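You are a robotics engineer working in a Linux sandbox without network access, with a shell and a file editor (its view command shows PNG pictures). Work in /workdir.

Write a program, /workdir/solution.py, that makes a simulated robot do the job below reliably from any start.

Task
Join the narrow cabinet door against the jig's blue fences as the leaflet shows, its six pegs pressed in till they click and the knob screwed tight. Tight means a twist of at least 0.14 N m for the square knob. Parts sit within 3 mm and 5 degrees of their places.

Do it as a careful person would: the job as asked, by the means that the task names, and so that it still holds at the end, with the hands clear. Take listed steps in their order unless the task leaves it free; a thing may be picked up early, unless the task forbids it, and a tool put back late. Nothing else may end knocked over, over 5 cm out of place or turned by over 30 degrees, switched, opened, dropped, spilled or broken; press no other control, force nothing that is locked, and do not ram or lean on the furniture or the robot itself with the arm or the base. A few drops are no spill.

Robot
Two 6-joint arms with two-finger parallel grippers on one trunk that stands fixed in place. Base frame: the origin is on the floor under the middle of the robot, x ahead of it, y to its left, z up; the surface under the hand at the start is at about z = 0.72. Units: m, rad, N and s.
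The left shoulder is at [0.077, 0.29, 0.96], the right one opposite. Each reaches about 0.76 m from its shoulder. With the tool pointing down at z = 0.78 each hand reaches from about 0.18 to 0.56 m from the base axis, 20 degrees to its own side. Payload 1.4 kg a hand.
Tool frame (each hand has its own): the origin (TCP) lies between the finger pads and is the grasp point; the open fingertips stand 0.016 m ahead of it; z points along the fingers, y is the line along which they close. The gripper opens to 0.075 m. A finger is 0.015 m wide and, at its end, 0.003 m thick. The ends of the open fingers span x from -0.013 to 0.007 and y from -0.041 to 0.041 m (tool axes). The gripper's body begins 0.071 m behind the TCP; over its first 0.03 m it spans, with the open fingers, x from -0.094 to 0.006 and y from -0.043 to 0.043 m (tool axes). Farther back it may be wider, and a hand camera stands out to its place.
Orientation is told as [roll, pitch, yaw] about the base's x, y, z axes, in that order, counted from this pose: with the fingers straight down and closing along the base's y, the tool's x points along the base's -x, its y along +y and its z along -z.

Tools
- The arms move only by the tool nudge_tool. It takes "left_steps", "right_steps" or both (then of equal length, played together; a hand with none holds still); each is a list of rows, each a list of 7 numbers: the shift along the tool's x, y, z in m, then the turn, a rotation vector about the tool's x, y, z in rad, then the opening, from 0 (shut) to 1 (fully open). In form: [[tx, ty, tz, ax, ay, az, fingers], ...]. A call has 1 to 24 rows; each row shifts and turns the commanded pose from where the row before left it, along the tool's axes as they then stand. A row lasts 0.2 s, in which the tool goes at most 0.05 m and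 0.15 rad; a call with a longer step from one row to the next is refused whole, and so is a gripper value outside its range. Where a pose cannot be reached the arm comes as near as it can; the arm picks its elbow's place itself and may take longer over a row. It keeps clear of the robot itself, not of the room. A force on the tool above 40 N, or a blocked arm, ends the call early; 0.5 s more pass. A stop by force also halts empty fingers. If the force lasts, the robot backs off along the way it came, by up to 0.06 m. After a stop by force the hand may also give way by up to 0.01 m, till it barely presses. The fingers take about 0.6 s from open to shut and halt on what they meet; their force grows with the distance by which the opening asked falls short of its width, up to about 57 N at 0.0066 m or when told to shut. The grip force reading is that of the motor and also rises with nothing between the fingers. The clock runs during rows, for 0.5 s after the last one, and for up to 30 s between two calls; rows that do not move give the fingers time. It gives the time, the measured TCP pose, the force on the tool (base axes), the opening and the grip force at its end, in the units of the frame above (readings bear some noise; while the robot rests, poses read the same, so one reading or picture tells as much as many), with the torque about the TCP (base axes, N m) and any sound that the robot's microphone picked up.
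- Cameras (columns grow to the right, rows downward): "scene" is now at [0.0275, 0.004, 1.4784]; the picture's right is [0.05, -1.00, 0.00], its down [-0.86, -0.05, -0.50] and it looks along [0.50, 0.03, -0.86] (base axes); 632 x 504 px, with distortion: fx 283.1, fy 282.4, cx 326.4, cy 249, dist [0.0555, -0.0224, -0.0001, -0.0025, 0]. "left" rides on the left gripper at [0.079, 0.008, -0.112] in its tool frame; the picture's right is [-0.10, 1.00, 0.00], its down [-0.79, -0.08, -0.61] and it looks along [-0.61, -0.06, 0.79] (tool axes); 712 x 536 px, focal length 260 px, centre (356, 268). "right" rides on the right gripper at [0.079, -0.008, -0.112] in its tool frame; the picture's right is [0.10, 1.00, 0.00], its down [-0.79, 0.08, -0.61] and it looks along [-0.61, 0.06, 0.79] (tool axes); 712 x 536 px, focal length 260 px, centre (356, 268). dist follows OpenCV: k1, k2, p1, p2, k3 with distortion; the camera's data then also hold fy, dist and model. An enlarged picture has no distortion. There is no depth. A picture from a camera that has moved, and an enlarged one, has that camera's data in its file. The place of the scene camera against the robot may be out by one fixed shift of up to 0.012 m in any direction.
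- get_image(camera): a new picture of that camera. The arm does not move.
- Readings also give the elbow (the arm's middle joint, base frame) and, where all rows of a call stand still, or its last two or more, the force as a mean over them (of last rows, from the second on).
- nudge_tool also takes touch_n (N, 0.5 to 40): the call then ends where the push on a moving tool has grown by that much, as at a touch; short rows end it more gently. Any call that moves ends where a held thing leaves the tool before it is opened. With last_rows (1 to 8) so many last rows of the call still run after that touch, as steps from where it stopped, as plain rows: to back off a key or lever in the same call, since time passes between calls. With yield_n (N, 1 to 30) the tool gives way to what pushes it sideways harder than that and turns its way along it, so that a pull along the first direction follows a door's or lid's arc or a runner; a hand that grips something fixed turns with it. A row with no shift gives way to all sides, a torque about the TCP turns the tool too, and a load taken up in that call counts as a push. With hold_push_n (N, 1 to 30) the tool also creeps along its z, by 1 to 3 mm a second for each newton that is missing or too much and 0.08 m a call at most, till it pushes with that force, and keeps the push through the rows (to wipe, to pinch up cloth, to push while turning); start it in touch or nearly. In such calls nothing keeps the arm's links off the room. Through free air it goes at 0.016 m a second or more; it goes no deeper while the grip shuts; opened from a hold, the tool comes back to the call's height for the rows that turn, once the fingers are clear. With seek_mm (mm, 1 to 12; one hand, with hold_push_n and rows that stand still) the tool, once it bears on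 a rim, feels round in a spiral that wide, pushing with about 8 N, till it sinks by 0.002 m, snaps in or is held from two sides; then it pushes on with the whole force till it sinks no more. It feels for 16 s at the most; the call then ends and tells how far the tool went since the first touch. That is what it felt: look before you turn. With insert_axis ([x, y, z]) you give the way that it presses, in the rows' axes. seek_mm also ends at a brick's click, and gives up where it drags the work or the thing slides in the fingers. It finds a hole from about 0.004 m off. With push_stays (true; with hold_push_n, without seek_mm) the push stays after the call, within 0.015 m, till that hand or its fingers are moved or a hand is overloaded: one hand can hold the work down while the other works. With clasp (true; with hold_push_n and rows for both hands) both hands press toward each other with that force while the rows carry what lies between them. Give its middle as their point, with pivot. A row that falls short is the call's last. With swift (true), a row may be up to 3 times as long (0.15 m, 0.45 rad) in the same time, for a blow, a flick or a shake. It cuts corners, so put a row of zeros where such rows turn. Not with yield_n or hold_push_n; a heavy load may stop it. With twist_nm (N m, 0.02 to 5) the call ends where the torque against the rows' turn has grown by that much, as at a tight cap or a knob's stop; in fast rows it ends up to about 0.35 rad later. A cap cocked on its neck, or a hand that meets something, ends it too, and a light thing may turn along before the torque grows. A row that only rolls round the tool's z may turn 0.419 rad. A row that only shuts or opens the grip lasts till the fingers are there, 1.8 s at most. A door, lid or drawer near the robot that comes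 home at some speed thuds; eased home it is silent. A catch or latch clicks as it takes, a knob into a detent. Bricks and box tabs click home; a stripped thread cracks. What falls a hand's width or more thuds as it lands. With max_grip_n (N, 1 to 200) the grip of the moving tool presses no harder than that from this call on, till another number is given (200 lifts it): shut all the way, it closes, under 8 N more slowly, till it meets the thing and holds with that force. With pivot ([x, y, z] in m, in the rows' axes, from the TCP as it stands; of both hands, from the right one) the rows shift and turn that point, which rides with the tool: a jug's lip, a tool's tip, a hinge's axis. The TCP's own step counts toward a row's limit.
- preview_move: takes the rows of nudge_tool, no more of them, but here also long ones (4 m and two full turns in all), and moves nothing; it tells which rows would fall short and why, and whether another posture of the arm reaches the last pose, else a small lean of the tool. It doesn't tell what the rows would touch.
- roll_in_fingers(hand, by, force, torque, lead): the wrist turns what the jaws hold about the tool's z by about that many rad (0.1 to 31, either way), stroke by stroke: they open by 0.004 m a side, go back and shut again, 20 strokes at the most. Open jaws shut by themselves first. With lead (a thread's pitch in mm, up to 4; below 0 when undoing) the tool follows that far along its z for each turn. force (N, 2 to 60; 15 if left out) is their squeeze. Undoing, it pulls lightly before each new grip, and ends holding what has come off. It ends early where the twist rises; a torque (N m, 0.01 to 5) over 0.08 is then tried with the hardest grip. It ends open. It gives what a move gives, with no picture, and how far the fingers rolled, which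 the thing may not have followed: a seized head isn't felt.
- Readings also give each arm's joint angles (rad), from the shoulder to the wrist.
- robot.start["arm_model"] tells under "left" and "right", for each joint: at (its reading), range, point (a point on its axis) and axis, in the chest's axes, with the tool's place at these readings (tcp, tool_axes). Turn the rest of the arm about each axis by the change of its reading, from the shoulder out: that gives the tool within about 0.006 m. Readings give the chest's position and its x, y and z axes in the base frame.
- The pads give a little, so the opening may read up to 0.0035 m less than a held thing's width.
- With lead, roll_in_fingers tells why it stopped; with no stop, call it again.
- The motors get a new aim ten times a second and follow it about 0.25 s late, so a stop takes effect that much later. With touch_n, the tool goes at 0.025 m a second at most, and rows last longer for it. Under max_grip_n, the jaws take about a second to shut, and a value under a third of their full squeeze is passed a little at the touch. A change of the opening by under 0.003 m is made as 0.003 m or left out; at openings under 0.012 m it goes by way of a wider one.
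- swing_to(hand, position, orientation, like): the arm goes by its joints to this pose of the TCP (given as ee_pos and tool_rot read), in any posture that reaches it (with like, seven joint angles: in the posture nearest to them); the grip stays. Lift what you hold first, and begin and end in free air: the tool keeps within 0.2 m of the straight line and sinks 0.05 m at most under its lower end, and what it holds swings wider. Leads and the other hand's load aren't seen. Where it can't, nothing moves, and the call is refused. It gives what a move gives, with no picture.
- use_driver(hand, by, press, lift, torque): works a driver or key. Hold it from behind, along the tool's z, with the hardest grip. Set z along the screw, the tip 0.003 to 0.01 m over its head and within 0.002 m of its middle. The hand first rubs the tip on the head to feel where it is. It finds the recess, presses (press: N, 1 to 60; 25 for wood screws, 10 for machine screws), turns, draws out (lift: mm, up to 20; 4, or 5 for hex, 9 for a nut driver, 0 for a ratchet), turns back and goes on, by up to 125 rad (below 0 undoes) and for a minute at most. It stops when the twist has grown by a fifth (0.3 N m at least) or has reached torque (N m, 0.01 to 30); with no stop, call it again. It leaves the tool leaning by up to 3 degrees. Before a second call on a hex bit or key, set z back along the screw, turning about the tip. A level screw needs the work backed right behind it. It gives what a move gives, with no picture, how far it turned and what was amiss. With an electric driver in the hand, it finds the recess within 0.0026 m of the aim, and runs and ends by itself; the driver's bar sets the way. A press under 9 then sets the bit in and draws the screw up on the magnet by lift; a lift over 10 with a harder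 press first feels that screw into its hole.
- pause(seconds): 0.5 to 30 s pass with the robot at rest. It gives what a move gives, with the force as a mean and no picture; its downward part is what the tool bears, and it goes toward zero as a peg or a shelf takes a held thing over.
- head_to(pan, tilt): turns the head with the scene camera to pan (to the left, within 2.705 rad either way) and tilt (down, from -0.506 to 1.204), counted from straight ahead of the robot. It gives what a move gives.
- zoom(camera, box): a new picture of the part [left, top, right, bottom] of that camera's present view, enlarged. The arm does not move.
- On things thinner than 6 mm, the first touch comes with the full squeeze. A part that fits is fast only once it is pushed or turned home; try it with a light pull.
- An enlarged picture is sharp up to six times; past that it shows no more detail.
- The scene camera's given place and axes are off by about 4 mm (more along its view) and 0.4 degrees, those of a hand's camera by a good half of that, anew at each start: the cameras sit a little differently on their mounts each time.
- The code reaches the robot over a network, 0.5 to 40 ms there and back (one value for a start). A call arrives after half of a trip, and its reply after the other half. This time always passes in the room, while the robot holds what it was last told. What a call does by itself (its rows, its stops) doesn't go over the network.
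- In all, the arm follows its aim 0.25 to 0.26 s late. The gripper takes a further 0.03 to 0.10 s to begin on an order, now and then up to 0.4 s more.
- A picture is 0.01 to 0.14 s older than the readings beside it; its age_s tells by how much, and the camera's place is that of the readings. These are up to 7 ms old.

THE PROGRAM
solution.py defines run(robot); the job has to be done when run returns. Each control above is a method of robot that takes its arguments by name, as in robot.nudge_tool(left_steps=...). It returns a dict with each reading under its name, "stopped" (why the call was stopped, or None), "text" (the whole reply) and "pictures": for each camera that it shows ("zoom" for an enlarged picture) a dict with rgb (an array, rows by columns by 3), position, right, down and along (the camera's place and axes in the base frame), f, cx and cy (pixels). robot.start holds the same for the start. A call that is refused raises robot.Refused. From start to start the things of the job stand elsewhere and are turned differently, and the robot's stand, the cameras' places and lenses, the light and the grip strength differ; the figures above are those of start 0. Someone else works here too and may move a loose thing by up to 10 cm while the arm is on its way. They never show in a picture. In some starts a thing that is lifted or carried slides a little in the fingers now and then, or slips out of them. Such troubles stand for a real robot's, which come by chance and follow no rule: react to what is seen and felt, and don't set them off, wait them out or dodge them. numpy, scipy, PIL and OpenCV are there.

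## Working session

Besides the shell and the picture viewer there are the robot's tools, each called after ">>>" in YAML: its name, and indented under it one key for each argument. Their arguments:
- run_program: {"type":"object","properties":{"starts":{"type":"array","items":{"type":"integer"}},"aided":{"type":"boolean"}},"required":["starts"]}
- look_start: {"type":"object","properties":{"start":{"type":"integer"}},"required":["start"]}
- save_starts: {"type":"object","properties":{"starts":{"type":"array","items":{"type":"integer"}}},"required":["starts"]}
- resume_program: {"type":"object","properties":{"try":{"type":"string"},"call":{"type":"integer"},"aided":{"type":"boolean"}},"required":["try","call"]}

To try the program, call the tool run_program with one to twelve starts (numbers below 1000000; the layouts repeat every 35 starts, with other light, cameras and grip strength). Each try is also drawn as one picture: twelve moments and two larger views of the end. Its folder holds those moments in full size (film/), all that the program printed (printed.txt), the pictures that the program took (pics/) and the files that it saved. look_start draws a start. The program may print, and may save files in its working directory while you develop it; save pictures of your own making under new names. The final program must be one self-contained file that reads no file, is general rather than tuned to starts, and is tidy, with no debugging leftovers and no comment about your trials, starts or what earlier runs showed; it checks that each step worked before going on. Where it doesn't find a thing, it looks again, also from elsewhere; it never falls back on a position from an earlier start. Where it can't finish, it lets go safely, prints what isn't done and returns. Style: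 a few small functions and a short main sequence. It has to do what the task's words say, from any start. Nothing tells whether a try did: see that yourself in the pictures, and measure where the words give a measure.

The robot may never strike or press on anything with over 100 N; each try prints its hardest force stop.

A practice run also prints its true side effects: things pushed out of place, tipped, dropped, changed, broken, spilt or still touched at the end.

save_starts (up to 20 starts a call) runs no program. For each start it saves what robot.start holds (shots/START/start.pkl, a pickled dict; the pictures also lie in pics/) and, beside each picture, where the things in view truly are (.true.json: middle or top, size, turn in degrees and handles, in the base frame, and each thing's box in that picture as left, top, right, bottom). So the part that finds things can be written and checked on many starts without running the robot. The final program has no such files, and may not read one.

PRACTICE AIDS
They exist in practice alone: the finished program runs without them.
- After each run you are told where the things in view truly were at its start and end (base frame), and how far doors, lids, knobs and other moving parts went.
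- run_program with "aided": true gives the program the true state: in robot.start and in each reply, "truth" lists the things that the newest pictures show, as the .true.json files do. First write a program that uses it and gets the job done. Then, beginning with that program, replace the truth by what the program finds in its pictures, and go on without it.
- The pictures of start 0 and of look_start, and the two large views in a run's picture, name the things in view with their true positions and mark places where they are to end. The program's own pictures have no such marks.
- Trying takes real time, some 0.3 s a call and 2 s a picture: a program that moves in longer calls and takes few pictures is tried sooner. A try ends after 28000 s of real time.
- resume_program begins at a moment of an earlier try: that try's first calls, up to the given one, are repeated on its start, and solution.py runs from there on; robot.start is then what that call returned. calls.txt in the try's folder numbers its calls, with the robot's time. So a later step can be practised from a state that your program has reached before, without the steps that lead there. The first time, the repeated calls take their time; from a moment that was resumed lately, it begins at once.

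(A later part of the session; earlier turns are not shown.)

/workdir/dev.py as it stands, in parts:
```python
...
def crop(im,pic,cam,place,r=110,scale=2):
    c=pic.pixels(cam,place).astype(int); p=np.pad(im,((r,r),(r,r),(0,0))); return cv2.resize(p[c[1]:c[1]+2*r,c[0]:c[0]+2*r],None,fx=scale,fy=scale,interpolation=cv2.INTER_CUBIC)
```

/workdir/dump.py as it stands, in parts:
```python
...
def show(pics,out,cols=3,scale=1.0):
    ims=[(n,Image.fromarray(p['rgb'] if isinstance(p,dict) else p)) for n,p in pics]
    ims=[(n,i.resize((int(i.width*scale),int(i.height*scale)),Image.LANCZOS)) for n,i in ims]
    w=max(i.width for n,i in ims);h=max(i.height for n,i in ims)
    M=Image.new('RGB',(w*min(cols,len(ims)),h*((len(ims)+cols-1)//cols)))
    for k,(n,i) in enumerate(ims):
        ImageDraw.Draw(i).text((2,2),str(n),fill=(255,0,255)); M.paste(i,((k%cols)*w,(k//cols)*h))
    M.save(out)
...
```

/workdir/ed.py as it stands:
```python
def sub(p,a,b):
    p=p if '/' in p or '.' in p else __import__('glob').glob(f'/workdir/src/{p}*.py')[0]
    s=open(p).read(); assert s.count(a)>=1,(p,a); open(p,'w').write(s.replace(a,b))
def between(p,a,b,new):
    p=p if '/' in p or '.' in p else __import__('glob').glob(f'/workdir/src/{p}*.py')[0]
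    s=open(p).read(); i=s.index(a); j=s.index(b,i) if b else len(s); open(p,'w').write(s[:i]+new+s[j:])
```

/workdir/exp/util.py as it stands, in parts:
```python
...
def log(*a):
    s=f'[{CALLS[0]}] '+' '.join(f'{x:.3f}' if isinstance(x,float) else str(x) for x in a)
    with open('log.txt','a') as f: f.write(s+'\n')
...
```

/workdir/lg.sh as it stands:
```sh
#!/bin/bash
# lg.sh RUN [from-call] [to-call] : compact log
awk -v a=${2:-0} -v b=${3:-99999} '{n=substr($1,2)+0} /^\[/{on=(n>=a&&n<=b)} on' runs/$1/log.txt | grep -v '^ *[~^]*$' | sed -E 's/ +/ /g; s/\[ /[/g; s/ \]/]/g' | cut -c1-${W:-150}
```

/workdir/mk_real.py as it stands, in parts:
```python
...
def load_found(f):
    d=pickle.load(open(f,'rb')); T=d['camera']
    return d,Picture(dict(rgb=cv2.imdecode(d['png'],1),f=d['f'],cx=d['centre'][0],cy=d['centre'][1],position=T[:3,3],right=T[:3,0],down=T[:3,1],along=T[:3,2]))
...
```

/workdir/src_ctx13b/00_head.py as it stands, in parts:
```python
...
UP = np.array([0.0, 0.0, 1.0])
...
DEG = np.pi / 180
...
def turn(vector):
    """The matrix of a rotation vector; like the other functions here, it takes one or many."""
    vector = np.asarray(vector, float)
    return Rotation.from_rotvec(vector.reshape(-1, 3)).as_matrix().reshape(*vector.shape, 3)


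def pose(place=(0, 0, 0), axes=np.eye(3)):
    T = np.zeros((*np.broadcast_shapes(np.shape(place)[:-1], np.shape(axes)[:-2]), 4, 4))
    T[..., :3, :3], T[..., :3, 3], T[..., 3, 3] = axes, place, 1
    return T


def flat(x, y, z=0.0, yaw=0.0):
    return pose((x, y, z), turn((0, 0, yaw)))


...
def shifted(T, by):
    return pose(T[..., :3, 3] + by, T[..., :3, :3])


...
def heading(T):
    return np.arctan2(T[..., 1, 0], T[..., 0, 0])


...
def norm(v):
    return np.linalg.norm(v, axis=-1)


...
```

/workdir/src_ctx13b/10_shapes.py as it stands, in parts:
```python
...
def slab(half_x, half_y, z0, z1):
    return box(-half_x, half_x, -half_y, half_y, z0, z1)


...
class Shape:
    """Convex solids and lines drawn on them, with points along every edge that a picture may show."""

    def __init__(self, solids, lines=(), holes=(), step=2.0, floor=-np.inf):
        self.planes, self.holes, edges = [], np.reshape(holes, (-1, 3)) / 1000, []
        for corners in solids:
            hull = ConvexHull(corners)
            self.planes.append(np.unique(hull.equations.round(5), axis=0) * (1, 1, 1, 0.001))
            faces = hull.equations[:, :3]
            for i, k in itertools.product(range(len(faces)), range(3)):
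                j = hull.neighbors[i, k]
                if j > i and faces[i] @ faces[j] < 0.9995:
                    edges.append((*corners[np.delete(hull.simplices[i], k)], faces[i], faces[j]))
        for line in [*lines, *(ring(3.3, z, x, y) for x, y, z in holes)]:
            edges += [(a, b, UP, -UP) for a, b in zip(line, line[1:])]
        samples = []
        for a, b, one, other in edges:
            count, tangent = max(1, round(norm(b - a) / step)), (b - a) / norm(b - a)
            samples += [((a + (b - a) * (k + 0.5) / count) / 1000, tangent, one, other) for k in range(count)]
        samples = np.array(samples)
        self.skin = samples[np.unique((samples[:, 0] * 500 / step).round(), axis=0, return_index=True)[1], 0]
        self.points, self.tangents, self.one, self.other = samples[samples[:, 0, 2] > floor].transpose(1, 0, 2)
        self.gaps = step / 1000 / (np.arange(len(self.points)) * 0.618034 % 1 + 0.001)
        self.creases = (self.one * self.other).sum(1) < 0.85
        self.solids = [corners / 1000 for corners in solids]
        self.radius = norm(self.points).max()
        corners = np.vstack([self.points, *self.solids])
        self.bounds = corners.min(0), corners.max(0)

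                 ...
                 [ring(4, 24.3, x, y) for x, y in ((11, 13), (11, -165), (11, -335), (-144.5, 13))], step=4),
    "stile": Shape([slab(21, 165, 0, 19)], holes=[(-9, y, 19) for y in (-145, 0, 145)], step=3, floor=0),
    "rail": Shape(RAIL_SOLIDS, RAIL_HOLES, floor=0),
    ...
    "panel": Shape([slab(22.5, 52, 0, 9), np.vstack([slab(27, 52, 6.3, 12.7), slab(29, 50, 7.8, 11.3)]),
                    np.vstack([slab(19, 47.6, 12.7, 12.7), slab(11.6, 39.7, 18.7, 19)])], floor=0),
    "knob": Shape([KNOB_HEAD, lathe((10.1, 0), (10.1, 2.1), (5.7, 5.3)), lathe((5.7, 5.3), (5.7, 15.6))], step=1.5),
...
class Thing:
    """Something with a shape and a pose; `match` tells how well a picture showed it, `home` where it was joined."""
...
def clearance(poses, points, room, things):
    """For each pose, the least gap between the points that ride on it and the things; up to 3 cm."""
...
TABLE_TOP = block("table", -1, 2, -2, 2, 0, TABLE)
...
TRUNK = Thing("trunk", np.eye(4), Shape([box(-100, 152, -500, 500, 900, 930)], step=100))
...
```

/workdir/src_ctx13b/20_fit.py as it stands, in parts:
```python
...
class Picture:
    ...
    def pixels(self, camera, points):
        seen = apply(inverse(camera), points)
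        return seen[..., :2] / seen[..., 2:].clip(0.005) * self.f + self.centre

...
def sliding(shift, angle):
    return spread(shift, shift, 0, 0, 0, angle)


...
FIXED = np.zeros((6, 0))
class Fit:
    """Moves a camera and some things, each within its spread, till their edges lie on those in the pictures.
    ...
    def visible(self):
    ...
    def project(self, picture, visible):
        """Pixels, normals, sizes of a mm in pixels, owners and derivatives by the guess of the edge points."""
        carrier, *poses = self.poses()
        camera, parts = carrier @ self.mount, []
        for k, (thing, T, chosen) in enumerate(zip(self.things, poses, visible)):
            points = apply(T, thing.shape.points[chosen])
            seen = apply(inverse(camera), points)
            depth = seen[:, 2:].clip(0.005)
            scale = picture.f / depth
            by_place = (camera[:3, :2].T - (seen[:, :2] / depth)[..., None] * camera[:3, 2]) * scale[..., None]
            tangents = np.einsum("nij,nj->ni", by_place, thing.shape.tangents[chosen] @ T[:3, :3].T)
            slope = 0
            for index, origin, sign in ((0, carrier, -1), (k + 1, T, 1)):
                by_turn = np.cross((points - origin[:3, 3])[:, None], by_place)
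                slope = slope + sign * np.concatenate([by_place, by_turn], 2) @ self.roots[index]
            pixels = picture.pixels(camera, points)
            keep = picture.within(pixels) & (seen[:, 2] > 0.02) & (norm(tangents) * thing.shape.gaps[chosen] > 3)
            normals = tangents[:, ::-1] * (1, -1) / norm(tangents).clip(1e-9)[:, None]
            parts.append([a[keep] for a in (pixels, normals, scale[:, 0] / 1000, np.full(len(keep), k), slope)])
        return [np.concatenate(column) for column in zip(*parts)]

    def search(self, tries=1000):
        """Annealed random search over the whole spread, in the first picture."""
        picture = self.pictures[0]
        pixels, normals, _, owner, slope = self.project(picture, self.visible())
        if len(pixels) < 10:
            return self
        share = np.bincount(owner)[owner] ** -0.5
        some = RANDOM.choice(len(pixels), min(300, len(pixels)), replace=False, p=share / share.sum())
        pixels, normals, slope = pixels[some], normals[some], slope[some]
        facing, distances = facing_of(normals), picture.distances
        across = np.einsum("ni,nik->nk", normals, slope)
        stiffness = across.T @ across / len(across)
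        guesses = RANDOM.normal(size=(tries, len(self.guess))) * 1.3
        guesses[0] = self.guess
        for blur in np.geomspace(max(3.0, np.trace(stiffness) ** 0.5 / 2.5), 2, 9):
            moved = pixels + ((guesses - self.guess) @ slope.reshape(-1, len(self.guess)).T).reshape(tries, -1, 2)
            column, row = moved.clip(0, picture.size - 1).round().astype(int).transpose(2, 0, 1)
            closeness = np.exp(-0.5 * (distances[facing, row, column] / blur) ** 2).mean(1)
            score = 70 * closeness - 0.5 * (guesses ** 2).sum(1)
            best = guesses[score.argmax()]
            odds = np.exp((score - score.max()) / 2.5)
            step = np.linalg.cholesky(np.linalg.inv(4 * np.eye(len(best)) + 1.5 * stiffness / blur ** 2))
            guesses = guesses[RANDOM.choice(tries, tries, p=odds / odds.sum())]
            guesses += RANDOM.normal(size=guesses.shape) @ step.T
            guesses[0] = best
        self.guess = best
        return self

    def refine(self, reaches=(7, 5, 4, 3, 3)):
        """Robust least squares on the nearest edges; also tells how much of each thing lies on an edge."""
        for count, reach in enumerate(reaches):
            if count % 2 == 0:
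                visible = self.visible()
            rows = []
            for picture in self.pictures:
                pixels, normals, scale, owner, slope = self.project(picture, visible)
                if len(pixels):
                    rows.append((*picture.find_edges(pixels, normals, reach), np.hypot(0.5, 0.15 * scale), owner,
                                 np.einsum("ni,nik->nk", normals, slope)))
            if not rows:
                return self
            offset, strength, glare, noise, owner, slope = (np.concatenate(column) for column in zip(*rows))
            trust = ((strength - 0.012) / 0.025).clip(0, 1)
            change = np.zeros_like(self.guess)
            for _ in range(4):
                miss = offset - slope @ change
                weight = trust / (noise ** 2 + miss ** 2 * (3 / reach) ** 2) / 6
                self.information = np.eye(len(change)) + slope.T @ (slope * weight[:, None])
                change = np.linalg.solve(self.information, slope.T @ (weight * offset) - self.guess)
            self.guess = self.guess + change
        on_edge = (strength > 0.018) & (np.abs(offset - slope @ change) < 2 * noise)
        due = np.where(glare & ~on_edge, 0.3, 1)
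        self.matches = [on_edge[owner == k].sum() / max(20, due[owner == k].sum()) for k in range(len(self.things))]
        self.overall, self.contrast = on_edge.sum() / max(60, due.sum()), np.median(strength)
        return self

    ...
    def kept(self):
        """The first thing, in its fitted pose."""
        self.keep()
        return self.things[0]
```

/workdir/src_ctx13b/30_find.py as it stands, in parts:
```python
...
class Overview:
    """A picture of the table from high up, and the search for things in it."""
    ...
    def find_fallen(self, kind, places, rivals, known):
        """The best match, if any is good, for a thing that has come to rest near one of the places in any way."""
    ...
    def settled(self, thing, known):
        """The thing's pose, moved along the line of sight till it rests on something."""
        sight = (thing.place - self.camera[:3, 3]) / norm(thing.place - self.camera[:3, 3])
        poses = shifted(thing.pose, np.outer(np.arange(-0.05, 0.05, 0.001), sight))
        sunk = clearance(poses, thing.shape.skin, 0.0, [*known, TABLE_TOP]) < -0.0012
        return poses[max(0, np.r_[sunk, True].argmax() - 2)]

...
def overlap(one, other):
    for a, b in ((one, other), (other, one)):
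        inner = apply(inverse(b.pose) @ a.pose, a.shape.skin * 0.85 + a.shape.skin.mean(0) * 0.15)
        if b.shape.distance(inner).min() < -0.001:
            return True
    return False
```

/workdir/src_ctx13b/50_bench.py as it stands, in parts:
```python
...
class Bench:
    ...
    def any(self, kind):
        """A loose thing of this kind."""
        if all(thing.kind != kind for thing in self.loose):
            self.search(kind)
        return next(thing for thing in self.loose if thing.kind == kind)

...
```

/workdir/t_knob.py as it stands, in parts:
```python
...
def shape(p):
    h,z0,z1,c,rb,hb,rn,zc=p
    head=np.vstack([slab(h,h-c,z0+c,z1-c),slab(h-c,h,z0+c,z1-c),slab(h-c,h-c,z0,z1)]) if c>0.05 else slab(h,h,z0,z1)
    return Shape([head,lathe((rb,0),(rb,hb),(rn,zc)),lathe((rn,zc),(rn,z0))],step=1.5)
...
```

View /workdir/tmp/a.png

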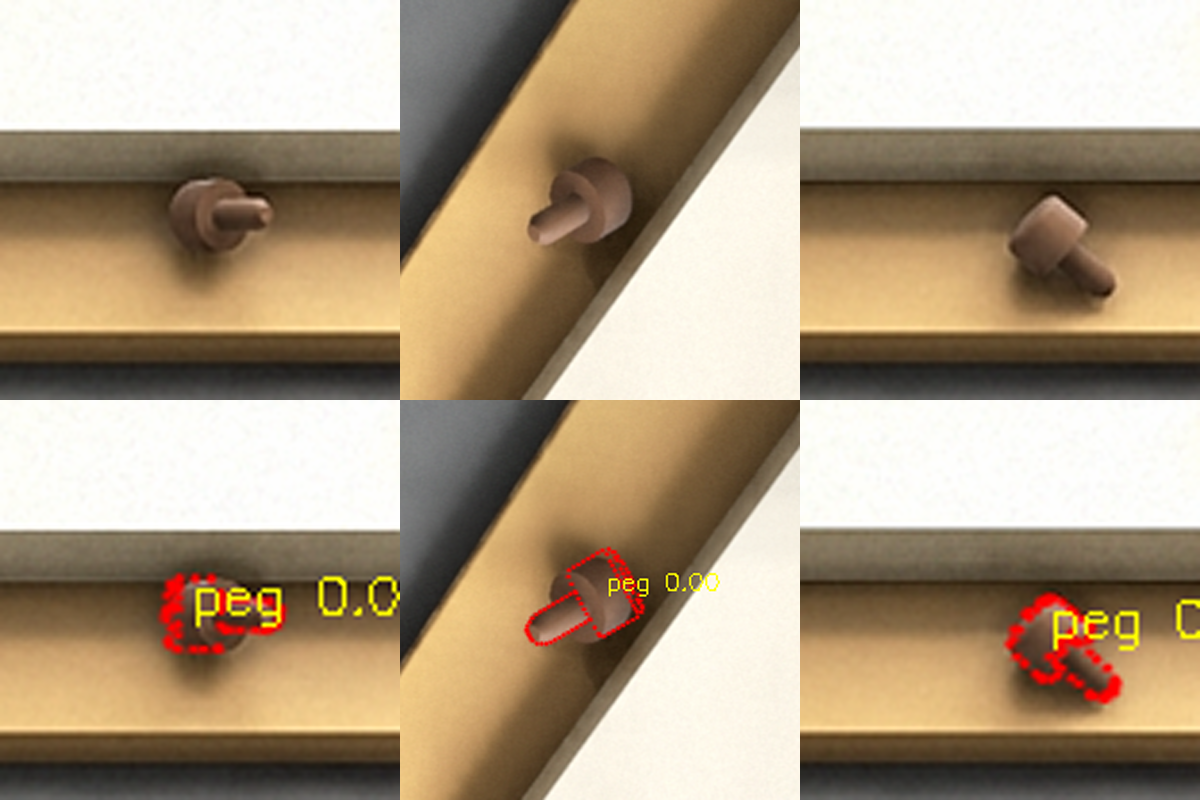

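View /workdir/tmp/b.png

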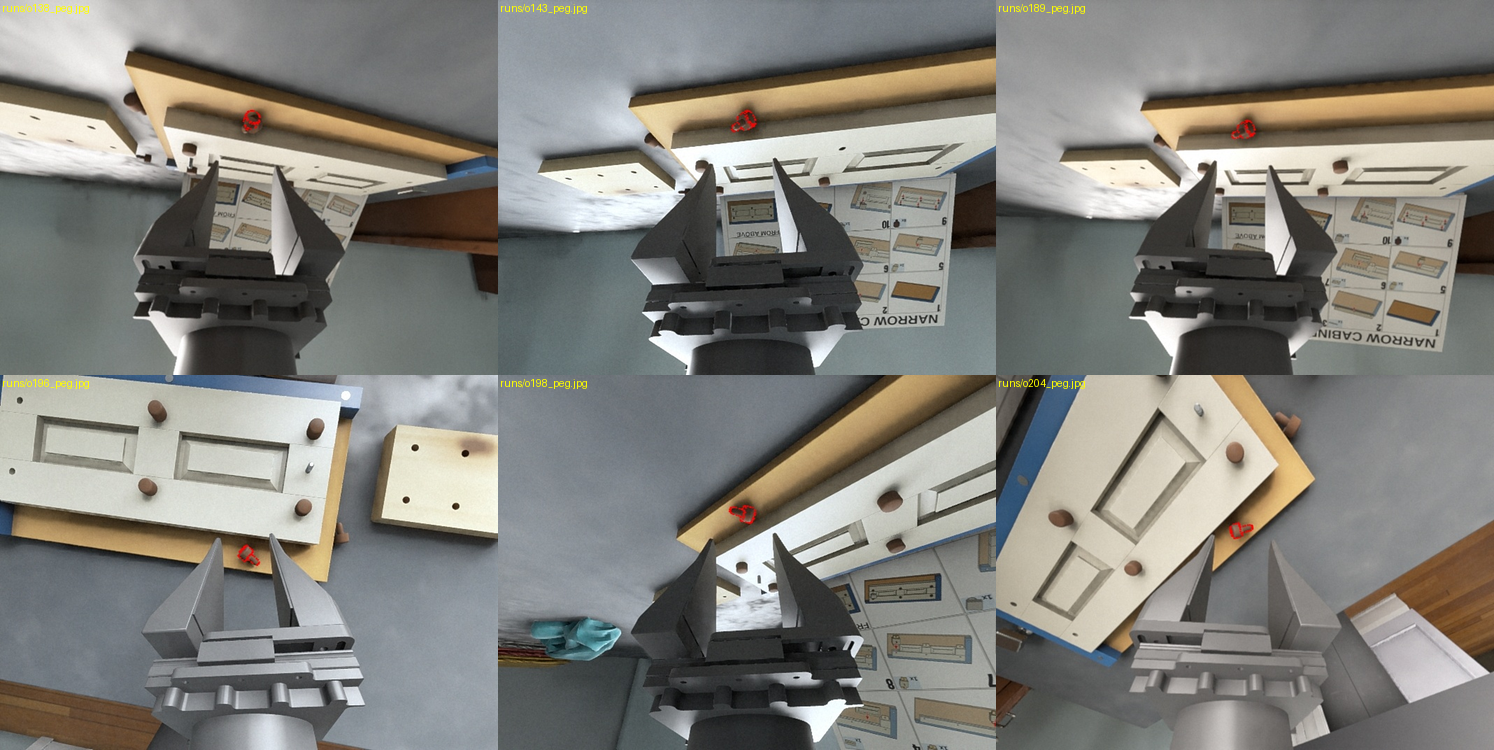

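```bash
cd /workdir && cat > t_k4.py <<'E'
from mk_real import *
ims=[]
for f in ('found140','found180','found191','found210','found226'):
    d,pic=load_found(f'runs/050_start166/{f}.pkl')
    known=[Thing('jig',d['jig'])]+[Thing(*t) for t in d['joined']]
    T0=[t[1] for t in d['loose'] if t[0]=='peg' and norm(t[1][:3,3]-(0.48,-0.08,0.74))<0.04][0]
    ov=Overview(pic,d['camera'],[]); res=[]
    y0=np.arctan2(-T0[1,2],-T0[0,2])
    for ang in (90,110,120,130,140,150):
      for dy in (-.6,-.3,0,.3,.6):
        T=pose(T0[:3,3],turn((y0+dy)*UP)@turn((0,-ang*DEG,0)))
        T=ov.settled(Thing('peg',T),known)
        root=np.c_[sliding(0.0015,0.1),np.r_[0,0,0,0.1*T[:3,1]]]
        fit=ov.fit('peg',T,root,more_cover=known).search(300).refine((3,3,2)); t=fit.kept(); res.append((t.match,np.arccos(t.pose[2,2])/DEG,heading(t.pose@pose(axes=turn((0,np.pi/2,0))))/DEG,t))
    res.sort(key=lambda r:-r[0]); print(f,[np.round(r[:3],2) for r in res[:4]],res[0][3].place*1000)
    t=res[0][3]; t.kind=''; at=t.place; r=int(0.022*pic.f/norm(at-d['camera'][:3,3]))
    im=pic.rgb.copy(); fi=Fit([pic],d['camera'],np.eye(4),FIXED,[(t,FIXED)]); u=fi.project(pic,fi.visible())[0]
    c=pic.pixels(d['camera'],at).astype(int); big=cv2.resize(crop(im,pic,d['camera'],at,r,1),(360,360),interpolation=cv2.INTER_CUBIC)
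    for w in (u-c+r+.5)*180/r: cv2.circle(big,(int(w[0]),int(w[1])),1,(255,0,0),-1)
    ims.append(big)
cv2.imwrite('tmp/a.png',np.hstack(ims)[...,::-1])
E
python t_k4.py
```

```text
found140 [array([   0.92,  137.98, -123.11]), array([   0.88,  132.04, -123.42]), array([   0.87,  144.2 , -124.37]), array([   0.8 ,  138.45, -111.87])] [477.59 -80.2  739.  ]
found180 [array([   0.93,  133.15, -124.87]), array([   0.92,  134.69, -125.31]), array([   0.92,  135.64, -125.64]), array([   0.92,  134.07, -124.12])] [478.56 -80.41 739.98]
found191 [array([   0.65,   88.98, -122.21]), array([   0.58,  140.85, -154.75]), array([   0.58,   88.52, -153.44]), array([   0.56,   89.44, -138.04])] [472.82 -87.6  739.  ]
found210 [array([   0.72,  128.67, -138.57]), array([   0.7 ,  127.75, -139.87]), array([   0.65,  126.2 , -138.04]), array([   0.64,  124.43, -138.88])] [472.62 -88.5  739.  ]
found226 [array([   0.72,  128.09, -140.  ]), array([   0.72,  125.39, -137.94]), array([   0.71,  123.23, -138.67]), array([   0.7 ,  119.52, -136.19])] [473.35 -88.28 739.98]
```

View /workdir/tmp/a.png

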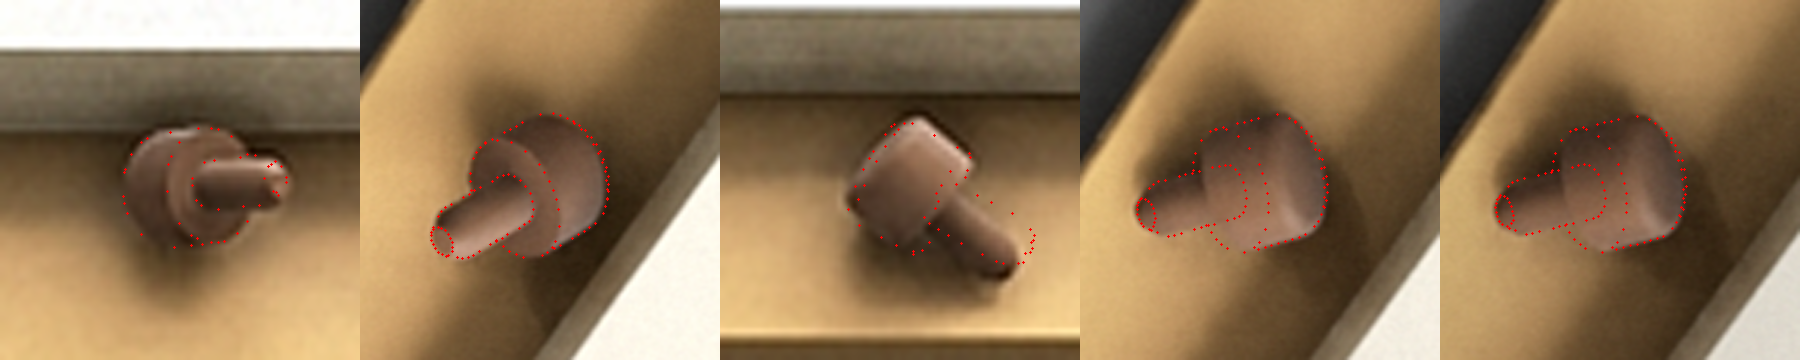

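```bash
cd /workdir && cp -r src src_ctx14a && cat ed.py && python - <<'E'
exec(open('ed.py').read())
sub('10','''    """Convex solids and lines drawn on them, with points along every edge that a picture may show."""

    def __init__(self, solids, lines=(), holes=(), step=2.0, floor=-np.inf):''','''    """Convex solids and lines drawn on them, with points along every edge that a picture may show.

    Of a long shape, only the edges `across` its grain tell where it lies along its length.
    """

    def __init__(self, solids, lines=(), holes=(), step=2.0, floor=-np.inf, grain=(0, 0, 0)):''')
sub('10','''        self.creases = (self.one * self.other).sum(1) < 0.85
''','''        self.creases = (self.one * self.other).sum(1) < 0.85
        self.across = np.abs(self.tangents @ grain) < 0.9
''')
sub('10','''for y in (-145, 0, 145)], step=3, floor=0),''','''for y in (-145, 0, 145)], step=3, floor=0,
                   grain=(0, 1, 0)),''')
sub('10','''slab(11.6, 39.7, 18.7, 19)])], floor=0),''','''slab(11.6, 39.7, 18.7, 19)])], floor=0, grain=(0, 1, 0)),''')
sub('20','''        """Pixels, normals, sizes of a mm in pixels, owners and derivatives by the guess of the edge points."""''',
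'''        """Of the edge points: pixels, normals, pixels to a mm, owners, crosswiseness, derivatives by the guess."""''')
sub('20','''            parts.append([a[keep] for a in (pixels, normals, scale[:, 0] / 1000, np.full(len(keep), k), slope)])''',
'''            owner, across = np.full(len(keep), k), thing.shape.across[chosen]
            parts.append([a[keep] for a in (pixels, normals, scale[:, 0] / 1000, owner, across, slope)])''')
sub('20','''        pixels, normals, _, owner, slope = self.project''','''        pixels, normals, _, owner, _, slope = self.project''')
sub('20','''                pixels, normals, scale, owner, slope = self.project(picture, visible)''','''                pixels, normals, scale, owner, across, slope = self.project(picture, visible)''')
sub('20','''                                 np.einsum("ni,nik->nk", normals, slope)))''','''                                 across, np.einsum("ni,nik->nk", normals, slope)))''')
sub('20','''            offset, strength, glare, noise, owner, slope = (np.concatenate(column) for column in zip(*rows))''',
'''            offset, strength, glare, noise, owner, across, slope = (np.concatenate(column) for column in zip(*rows))''')
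sub('20','''        self.matches = [on_edge[owner == k].sum() / max(20, due[owner == k].sum()) for k in range(len(self.things))]
''','''        self.matches = [min(on_edge[own].sum() / max(20, due[own].sum()),
                            (on_edge[own & across].sum() + 2) / (due[own & across].sum() + 2) + 0.25)
                        for own in (owner == k for k in range(len(self.things)))]
        self.detail = [(on_edge[own].sum() / max(20, due[own].sum()), (on_edge[own & across].sum() + 2) / (due[own & across].sum() + 2), (own & across).sum()) for own in (owner == k for k in range(len(self.things)))]
''')
E
cat > t_cross.py <<'E'
from mk_real import *
rows=[]
for f in sorted(glob.glob('runs/04[6-8]_*/found001.pkl')+glob.glob('runs/050_*/found001.pkl'))[::2]:
    d,pic=load_found(f); ov=Overview(pic,d['camera'],[TRUNK])
    things=[Thing(*t) for t in d['loose']]+[Thing('jig',d['jig'])]
    for t in things:
        if t.kind in('stile','panel'):
            out=[]
            for s in (0,.012,.03):
                fit=ov.fit(t.kind,t.pose@flat(0,s),sliding(.002,.002/t.shape.radius) if s!=.012 else FIXED if 0 else sliding(.0005,.0005/t.shape.radius),more_cover=[o for o in things if o is not t]).search().refine()
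                out+=list(fit.detail[0][:2])
            rows.append((t.kind,out))
for k in('stile','panel'):
    a=np.array([o for kk,o in rows if kk==k]); print(k,len(a)); print(np.percentile(a,[0,5,50,95,100],axis=0)); print('gap',np.percentile(a[:,0]-a[:,1],[0,50,95,100]))
E
python t_cross.py
```

```text
def sub(p,a,b):
    p=p if '/' in p or '.' in p else __import__('glob').glob(f'/workdir/src/{p}*.py')[0]
    s=open(p).read(); assert s.count(a)>=1,(p,a); open(p,'w').write(s.replace(a,b))
def between(p,a,b,new):
    p=p if '/' in p or '.' in p else __import__('glob').glob(f'/workdir/src/{p}*.py')[0]
    s=open(p).read(); i=s.index(a); j=s.index(b,i) if b else len(s); open(p,'w').write(s[:i]+new+s[j:])
stile 48
[[0.77 0.71 0.59 0.04 0.58 0.04]
 [0.94 0.89 0.71 0.04 0.67 0.04]
 [0.99 0.99 0.81 0.08 0.74 0.1 ]
 [1.   1.   0.84 0.2  0.79 0.23]
 [1.   1.   0.85 0.28 0.8  0.27]]
gap [-0.08  0.01  0.05  0.21]
panel 48
[[0.59 0.56 0.46 0.07 0.32 0.04]
 [0.65 0.6  0.48 0.11 0.38 0.06]
 [0.76 0.72 0.57 0.24 0.44 0.11]
 [0.88 0.88 0.68 0.4  0.54 0.23]
 [0.91 0.89 0.71 0.45 0.58 0.3 ]]
gap [-0.12  0.04  0.16  0.21]
```

```bash
cd /workdir && python - <<'E'
exec(open('ed.py').read())
between('20','        self.matches = [min(on_edge','        self.overall, self.contrast = on_edge','''        self.matches = [min(on_edge[own].sum() / max(20, due[own].sum()),
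                            (on_edge[own & across].sum() + 2) / (due[own & across].sum() + 2) + 0.2)
                        for own in (owner == k for k in range(len(self.things)))]
''')
# settled
between('30','    def settled(self, thing, known):','    def still_there','''    def settled(self, thing, known):
        """The thing's pose, moved along the line of sight till it rests on the table, or else on what is in the way."""
        sight = (thing.place - self.camera[:3, 3]) / norm(thing.place - self.camera[:3, 3])
        poses = shifted(thing.pose, np.outer(np.arange(-0.05, 0.05, 0.001), sight))
        for ground in ([TABLE_TOP], [*known, TABLE_TOP]):
            sunk = clearance(poses, thing.shape.skin, 0.0, ground) < -0.0012
            T = poses[max(0, np.r_[sunk, True].argmax() - 2)]
            if sunk.any() and not any(overlap(Thing(thing.kind, T), other) for other in known):
                break
        return T

''')
E
cat > t_fall2.py <<'E'
"""re-run find_fallen on recorded surveys"""
from mk_real import *
import re
def debug(w,*a):
    if w=='fallen': print('   now',[(round(float(s),2),round(float(t.match),2),round(np.arccos(min(1,t.pose[2,2]))/DEG),(t.place*1000).round().tolist()) for s,t in sorted(a[1],key=lambda o:-o[0])[:2]])
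for f in sys.argv[1:]:
    d,pic=load_found(f); kind=[k for k,T in d['lost'] if k!='peg'][-1]
    lost=[T[:3,3] for k,T in d['lost'] if k==kind][-2:]
    loose=[Thing(*t) for t in d['loose']]; same=[t for t in loose if t.kind==kind]
    old=min(same,key=lambda t:norm(t.place-lost[-1])) if same else None
    known=[Thing('jig',d['jig'])]+[Thing(*t) for t in d['joined']]+[t for t in loose if t is not old and t.kind!='peg']
    print(f[5:],kind,old and ((old.place*1000).round(),round(np.arccos(min(1,old.pose[2,2]))/DEG)))
    ov=Overview(pic,d['camera'],[TRUNK,Thing('leaflet',d['leaflet'])]); t0=time.time()
    ov.find_fallen(kind,lost,[],known); print('   %.0fs'%(time.time()-t0))
E
for d in runs/04[6-9]_* runs/050_*; do grep -A1 "\] fallen" $d/log.txt | grep -B1 "found" | grep -A1 -E "fallen [a-z ]+ \[\([0-9.]+, [0-9.]+, [1-9]" | grep -o "o[0-9]* found" | head -1 | sed -E "s#o([0-9]+) found#$d/found\1.pkl#"; done | sed -E 's/found([0-9]{2})\.pkl/found0\1.pkl/' > tmp/fallen.txt; wc -l tmp/fallen.txt; python t_fall2.py $(cat tmp/fallen.txt) runs/050_start165/found198.pkl runs/050_start165/found208.pkl
```

```text
15 tmp/fallen.txt
046_start108/found085.pkl stile (array([406.,  53., 741.]), 18)
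   13s
046_start110/found192.pkl knob (array([ 452., -132.,  752.]), 7)
   7s
047_start117/found036.pkl panel (array([440., 133., 742.]), 10)
   9s
047_start124/found078.pkl stile (array([419.,  62., 737.]), 2)
   10s
047_start126/found244.pkl knob (array([506., -36., 751.]), 1)
   7s
048_start131/found193.pkl knob (array([ 551., -137.,  751.]), 1)
   8s
048_start132/found192.pkl knob (array([ 465., -186.,  751.]), 1)
   7s
048_start133/found188.pkl knob (array([ 514., -182.,  751.]), 1)
   7s
048_start137/found208.pkl knob (array([ 454., -138.,  751.]), 1)
   7s
048_start139/found225.pkl knob (array([562., -85., 751.]), 1)
   6s
049_start139/found014.pkl knob (array([540., -95., 751.]), 2)
   6s
050_start140/found058.pkl stile (array([611.,  86., 732.]), 0)
   12s
050_start155/found180.pkl knob (array([564., 233., 756.]), 58)
   7s
050_start162/found050.pkl rail (array([504., 121., 745.]), 40)
   7s
050_start165/found186.pkl knob (array([665., 266., 757.]), 84)
   4s
050_start165/found198.pkl knob (array([665., 282., 757.]), 85)
   5s
050_start165/found208.pkl knob (array([675., 278., 757.]), 88)
   5s
```

```bash
cd /workdir && sed -i 's/^for f in sys.argv\[1:\]:/import dev; dev.debug=debug\nfor f in sys.argv[1:]:/; s/; print(.   %.0fs.%(time.time()-t0))//' t_fall2.py && python t_fall2.py $(cat tmp/fallen.txt) runs/050_start165/found198.pkl runs/050_start165/found208.pkl
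```

```text
046_start108/found085.pkl stile (array([406.,  53., 741.]), 18)
   now [(1.59, 0.85, 18, [405.0, 53.0, 741.0]), (1.58, 0.83, 18, [405.0, 53.0, 741.0])]
046_start110/found192.pkl knob (array([ 452., -132.,  752.]), 7)
   now [(1.53, 0.81, 5, [453.0, -134.0, 752.0]), (1.52, 0.79, 7, [452.0, -132.0, 752.0])]
047_start117/found036.pkl panel (array([440., 133., 742.]), 10)
   now [(1.55, 0.77, 10, [441.0, 134.0, 741.0]), (1.55, 0.76, 10, [441.0, 134.0, 741.0])]
047_start124/found078.pkl stile (array([419.,  62., 737.]), 2)
   now [(1.98, 0.99, 2, [419.0, 62.0, 737.0]), (1.95, 0.97, 0, [417.0, 62.0, 740.0])]
047_start126/found244.pkl knob (array([506., -36., 751.]), 1)
   now [(1.37, 0.67, 1, [506.0, -35.0, 751.0]), (1.35, 0.69, 0, [506.0, -35.0, 751.0])]
048_start131/found193.pkl knob (array([ 551., -137.,  751.]), 1)
   now [(1.4, 0.76, 1, [551.0, -137.0, 752.0]), (1.39, 0.76, 1, [551.0, -137.0, 751.0])]
048_start132/found192.pkl knob (array([ 465., -186.,  751.]), 1)
   now [(1.4, 0.71, 1, [465.0, -186.0, 751.0]), (1.39, 0.71, 1, [464.0, -186.0, 751.0])]
048_start133/found188.pkl knob (array([ 514., -182.,  751.]), 1)
   now [(1.39, 0.8, 1, [514.0, -182.0, 751.0]), (1.39, 0.8, 0, [514.0, -182.0, 751.0])]
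048_start137/found208.pkl knob (array([ 454., -138.,  751.]), 1)
   now [(1.53, 0.74, 1, [454.0, -139.0, 751.0]), (1.5, 0.75, 2, [454.0, -139.0, 751.0])]
048_start139/found225.pkl knob (array([562., -85., 751.]), 1)
   now [(1.32, 0.71, 1, [562.0, -85.0, 751.0]), (1.31, 0.69, 1, [562.0, -85.0, 751.0])]
049_start139/found014.pkl knob (array([540., -95., 751.]), 2)
   now [(1.25, 0.7, 1, [540.0, -95.0, 751.0]), (1.25, 0.7, 1, [540.0, -95.0, 751.0])]
050_start140/found058.pkl stile (array([611.,  86., 732.]), 0)
   now [(1.52, 0.77, 0, [611.0, 86.0, 732.0]), (1.52, 0.76, 0, [611.0, 86.0, 732.0])]
050_start155/found180.pkl knob (array([564., 233., 756.]), 58)
   now [(1.41, 0.74, 58, [564.0, 233.0, 756.0]), (1.4, 0.73, 58, [564.0, 233.0, 756.0])]
050_start162/found050.pkl rail (array([504., 121., 745.]), 40)
   now [(1.5, 0.69, 43, [478.0, 116.0, 784.0]), (1.5, 0.69, 43, [478.0, 116.0, 784.0])]
050_start165/found186.pkl knob (array([665., 266., 757.]), 84)
   now [(1.43, 0.71, 88, [688.0, 276.0, 735.0]), (1.39, 0.7, 84, [686.0, 275.0, 733.0])]
050_start165/found198.pkl knob (array([665., 282., 757.]), 85)
   now [(1.7, 0.85, 89, [688.0, 277.0, 735.0]), (1.7, 0.84, 89, [687.0, 277.0, 735.0])]
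050_start165/found208.pkl knob (array([675., 278., 757.]), 88)
   now [(1.61, 0.79, 90, [695.0, 277.0, 735.0]), (1.61, 0.79, 90, [695.0, 277.0, 735.0])]
```

```bash
cd /workdir && W=200 ./lg.sh 050_start140 28 130 | grep -v "press " | head -40; ls runs/050_start140/found*
```

```text
[28] o8 look right 0.84 arm [0.9 -0.6 -0.9 -0.4 0.3 0.]
[30] o9 look right 0.88 arm [0.1 -0.7 0. -0. 0. -0.1]
[30] plan stile left 2.039 0.627
[35] o10 look left 0.77 arm [0.2 0.8 -1. -0. 0.3 0.1] stile 0.80 [4.7 -0.4 -0.]
[45] grasp left stile [0.42 0.11 0.72] tilt 30 miss [0.7 -0.9 -0.4 -0. 0.4 0.] [-0.5 1.5 0.]
[48] o11 hold stile 0.79 w41.9 [-0.8 0.3 -0.2 0. -0.8 -0.2]
[50] o12 hold stile 0.70 w41.9 [-0.6 0.5 -0.3 0. -0.8 -0.6]
[51] o13 look left 0.91 arm [-2.8 1.9 -1.6 0.1 0.5 0.]
[56] put left stile [0.58 0.11 0.73] miss [1.2 -0.6 -0.8 0. -0.3 -0.3] [0.6 0.3 7.7]
[61] o14 inspect stile 0.76 0.90 [-0.2 -0.1 0.1]
[61] offset stile -33.840 -7.024 -0.701
[63] o15 look left 0.81 arm [-0.1 -1. 1.1 0. -0. -0.3] stile 0.70 [0.4 -0.3 0.]
[72] beside left 22 [-4.81 -0.01 -0.31]
[75] pushed [-0.8 0.9 0.1 -0.1 0.6 0.3] [-4.9 0.9 4.4]
[79] o16 inspect stile 0.76 0.89 [-0.2 0.1 -0.3]
[79] offset stile -0.394 -11.338 0.153
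[82] o17 look right 0.65 arm [-2.2 2.7 -1.6 -0. 0.2 0.] stile 0.75 [0.2 -0. 0.1]
[83] beside right 28 [-1.13 -4.45 9.76]
[84] o18 look right 0.67 arm [0.7 -0.7 0.8 0. -0.1 -0.] stile 0.75 [-0.2 0. 0.]
[84] nudge stile right 12.838 5.551
[90] o19 inspect stile 0.76 0.89 [-0.2 -0. -0.2]
[90] offset stile -1.085 -2.817 0.032
[92] o20 look right 0.68 arm [-1.5 1.6 -0.4 -0. 0. 0.1] stile 0.73 [0. -0.1 0.]
[93] beside right 28 [-4.03 -3.72 8.65]
[94] o21 look right 0.70 arm [0.2 -0.5 1.5 0. -0.1 -0.1] stile 0.77 [-0.1 -0.2 0.1]
[94] nudge stile right 4.317 4.661
[100] o22 inspect stile 0.78 0.90 [-0.1 -0. -0.3]
[100] offset stile -0.999 -2.905 -0.007
[102] o23 look right 0.67 arm [-0.4 0.6 -0. 0. -0. 0.1] stile 0.73 [-0. -0.1 0.1]
[103] beside right 28 [-3.27 -4.37 9.29]
[104] o24 look right 0.69 arm [-0.2 -0.2 0.8 -0. -0. -0.] stile 0.78 [-0.1 -0.2 0.1]
[104] nudge stile right 4.405 4.920
[110] o25 inspect stile 0.79 0.90 [-0.2 -0.1 -0.2]
[110] offset stile -1.029 -2.783 0.013
[112] o26 look right 0.66 arm [0.6 1.2 0.7 0.1 -0.2 0.1] stile 0.75 [0.2 0.2 0.]
[113] beside right 28 [-0.75 -5.71 10.21]
[114] o27 look right 0.67 arm [-1. -0.1 -0.4 -0.1 0. 0.] stile 0.73 [-0. -0.1 0.1]
[114] nudge stile right 4.283 6.357
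[120] o28 inspect stile 0.79 0.90 [-0.2 -0. -0.2]
[120] offset stile -1.037 -2.790 0.023
runs/050_start140/found001.pkl
runs/050_start140/found043.pkl
runs/050_start140/found058.pkl
runs/050_start140/found059.pkl
runs/050_start140/found060.pkl
runs/050_start140/found061.pkl
runs/050_start140/found062.pkl
runs/050_start140/found063.pkl
runs/050_start140/found064.pkl
```

```bash
cd /workdir && python - <<'E'
import re,glob,numpy as np
B=[];P=[]
for f in glob.glob('runs/04[6-9]_*/log.txt')+glob.glob('runs/050_*/log.txt'):
    for l in open(f):
        m=re.match(r'\[(\d+)\] beside \w+ -?\d+ \[([^\]]*)\]',l)
        if m: B.append((float(m.group(2).split()[2]),f[5:-8],m.group(1)))
        m=re.match(r'\[(\d+)\] put \w+ ([a-z ]+) \[[^\]]*\] miss \[([^\]]*)\]',l)
        if m: P.append((float(m.group(3).split()[2]),m.group(2),f[5:-8],m.group(1)))
print(len(B),[b for b in sorted(B)[::-1] if '140' not in b[1]][:12]); print(len(P),sorted(P)[::-1][:14])
E
```

```text
930 [(1.29, '048_start138', '223'), (1.04, '047_start125', '1317'), (1.02, '050_start166', '209'), (1.01, '046_start115', '308'), (1.0, '047_start122', '217'), (1.0, '046_start110', '456'), (0.97, '047_start118', '236'), (0.97, '046_start107', '298'), (0.96, '046_start105', '949'), (0.95, '047_start119', '1002'), (0.95, '047_start118', '579'), (0.92, '046_start109', '394')]
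522 [(15.8, 'rail', '050_start162', '239'), (15.6, 'rail', '050_start162', '298'), (8.4, 'panel', '047_start117', '166'), (6.7, 'stile', '047_start124', '434'), (6.4, 'panel', '048_start134', '172'), (6.3, 'stile', '046_start108', '520'), (5.6, 'panel', '046_start111', '177'), (5.0, 'panel', '050_start173', '187'), (3.4, 'panel', '047_start120', '303'), (2.1, 'peg', '050_start173', '1516'), (2.0, 'peg', '047_start123', '1657'), (1.9, 'peg', '048_start138', '1151'), (1.9, 'peg', '047_start123', '931'), (1.9, 'peg', '047_start119', '1297')]
```

```bash
cd /workdir && for a in "047_start117 150 176" "047_start124 420 444" "048_start134 158 184" "046_start108 508 532" "046_start111 165 188" "050_start173 172 198"; do echo == $a; W=150 ./lg.sh $a | grep -v "press \|beside\|look "; done
```

```text
== 047_start117 150 176
[158] grasp left panel [0.29 -0.2 0.72] tilt 30 miss [0.5 -0.7 -0.2 0.1 0.1 -0.1] [1.1 -1.3 -0.4]
[161] o31 hold panel 0.83 w57.1 [-0.9 0. 0.6 -0.1 0. -0.1]
[164] o32 hold panel 0.82 w57.1 [0. -0. -0. -0. 0. 0.1]
[166] put left panel [0.44 0.13 0.73] miss [-4.4 3. 8.4 0.5 1.1 0.2] [-1.8 2.9 11.5]
[171] o34 inspect panel 0.59 0.82 [-0.1 -0. 0.2]
[171] offset panel -15.167 0.882 -5.463
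== 047_start124 420 444
[427] grasp left stile [0.27 -0.01 0.72] tilt 20 miss [-0.3 0.3 0.2 0.4 0.4 -0.1] [0. 0.8 0.4]
[430] o73 hold stile 1.00 w41.9 [-0.4 0.1 0.1 0. -0.2 0.]
[432] o74 hold stile 1.00 w41.9 [-0.1 0. -0. 0. 0.1 -0.1]
[434] put left stile [0.42 0.06 0.73] miss [-4.1 4.4 6.7 0.8 0.9 0.2] [-1.2 1.3 5.2]
[439] o76 inspect stile 0.89 0.77 [-0.1 -0.1 -0.3]
[439] offset stile -39.015 -0.149 -1.268
== 048_start134 158 184
[164] grasp left panel [0.34 -0.21 0.72] tilt 30 miss [0.5 -0.9 -0.1 -0. -0. -0.1] [-1.3 2.9 1.1]
[167] o31 hold panel 0.87 w57.0 [-1.2 0. 0.8 -0.1 -0.1 0.]
[170] o32 hold panel 0.80 w57.0 [-0. -0. -0. -0. 0. 0.1]
[172] put left panel [0.43 0.18 0.73] miss [-3.7 1.2 6.4 0.1 0.9 0.] [-2.4 1.8 3.6]
[177] o34 inspect panel 0.70 0.87 [-0.1 0. -0.]
[177] offset panel -33.239 -1.924 0.116
== 046_start108 508 532
[513] grasp left stile [0.41 0.05 0.74] tilt 38 miss [0.4 -0.1 0.7 0.1 0.5 -0.1] [-0.6 0.1 0.4]
[516] o87 hold stile 0.85 w41.9 [0.2 0.2 0.4 -0. -0.6 0.1]
[518] o88 hold stile 0.90 w41.9 [-0. 0.1 -0. 0. 0. 0.]
[520] put left stile [0.37 0.05 0.73] miss [-2.2 1.4 6.3 0.1 0.6 -0.] [-1.4 1.5 3.4]
[525] o90 inspect stile 0.89 0.82 [-0.1 0.1 -0.1]
[525] offset stile -38.690 0.369 -1.289
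== 046_start111 165 188
[168] grasp left panel [0.34 -0.22 0.72] tilt 40 miss [-0.9 0.5 0.2 0.1 0.3 0.1] [-1.6 2.9 0.5]
[171] o33 hold panel 0.79 w57.0 [-0.7 0.1 0.1 0.1 -0.1 0.1]
[174] o34 hold panel 0.82 w57.0 [-0.1 -0. 0.1 -0. 0. 0.]
[177] put left panel [0.52 0.14 0.73] miss [-0.2 -1.2 5.6 -0.3 0.1 -0.1] [-1.3 1. 3.1]
[182] o36 inspect panel 0.80 0.91 [-0.1 -0.1 0.1]
[182] offset panel -29.717 -4.908 0.237
== 050_start173 172 198
[179] grasp left panel [0.37 -0.21 0.72] tilt 30 miss [0.4 -0.7 -0.5 0.1 0. 0.1] [1.4 -2.2 -0.3]
[182] o31 hold panel 0.86 w57.3 [-1.6 0.1 0.1 -0. -0. 0.2]
[184] o32 hold panel 0.77 w57.3 [-0. -0. -0.1 -0. -0. 0.1]
[187] put left panel [0.54 0.08 0.73] miss [-2. -0.5 5. -0.4 0.5 0.1] [0.9 0. 4.1]
[192] o34 inspect panel 0.92 0.95 [-0.1 -0. 0.1]
[192] offset panel -20.350 -3.465 0.444
```

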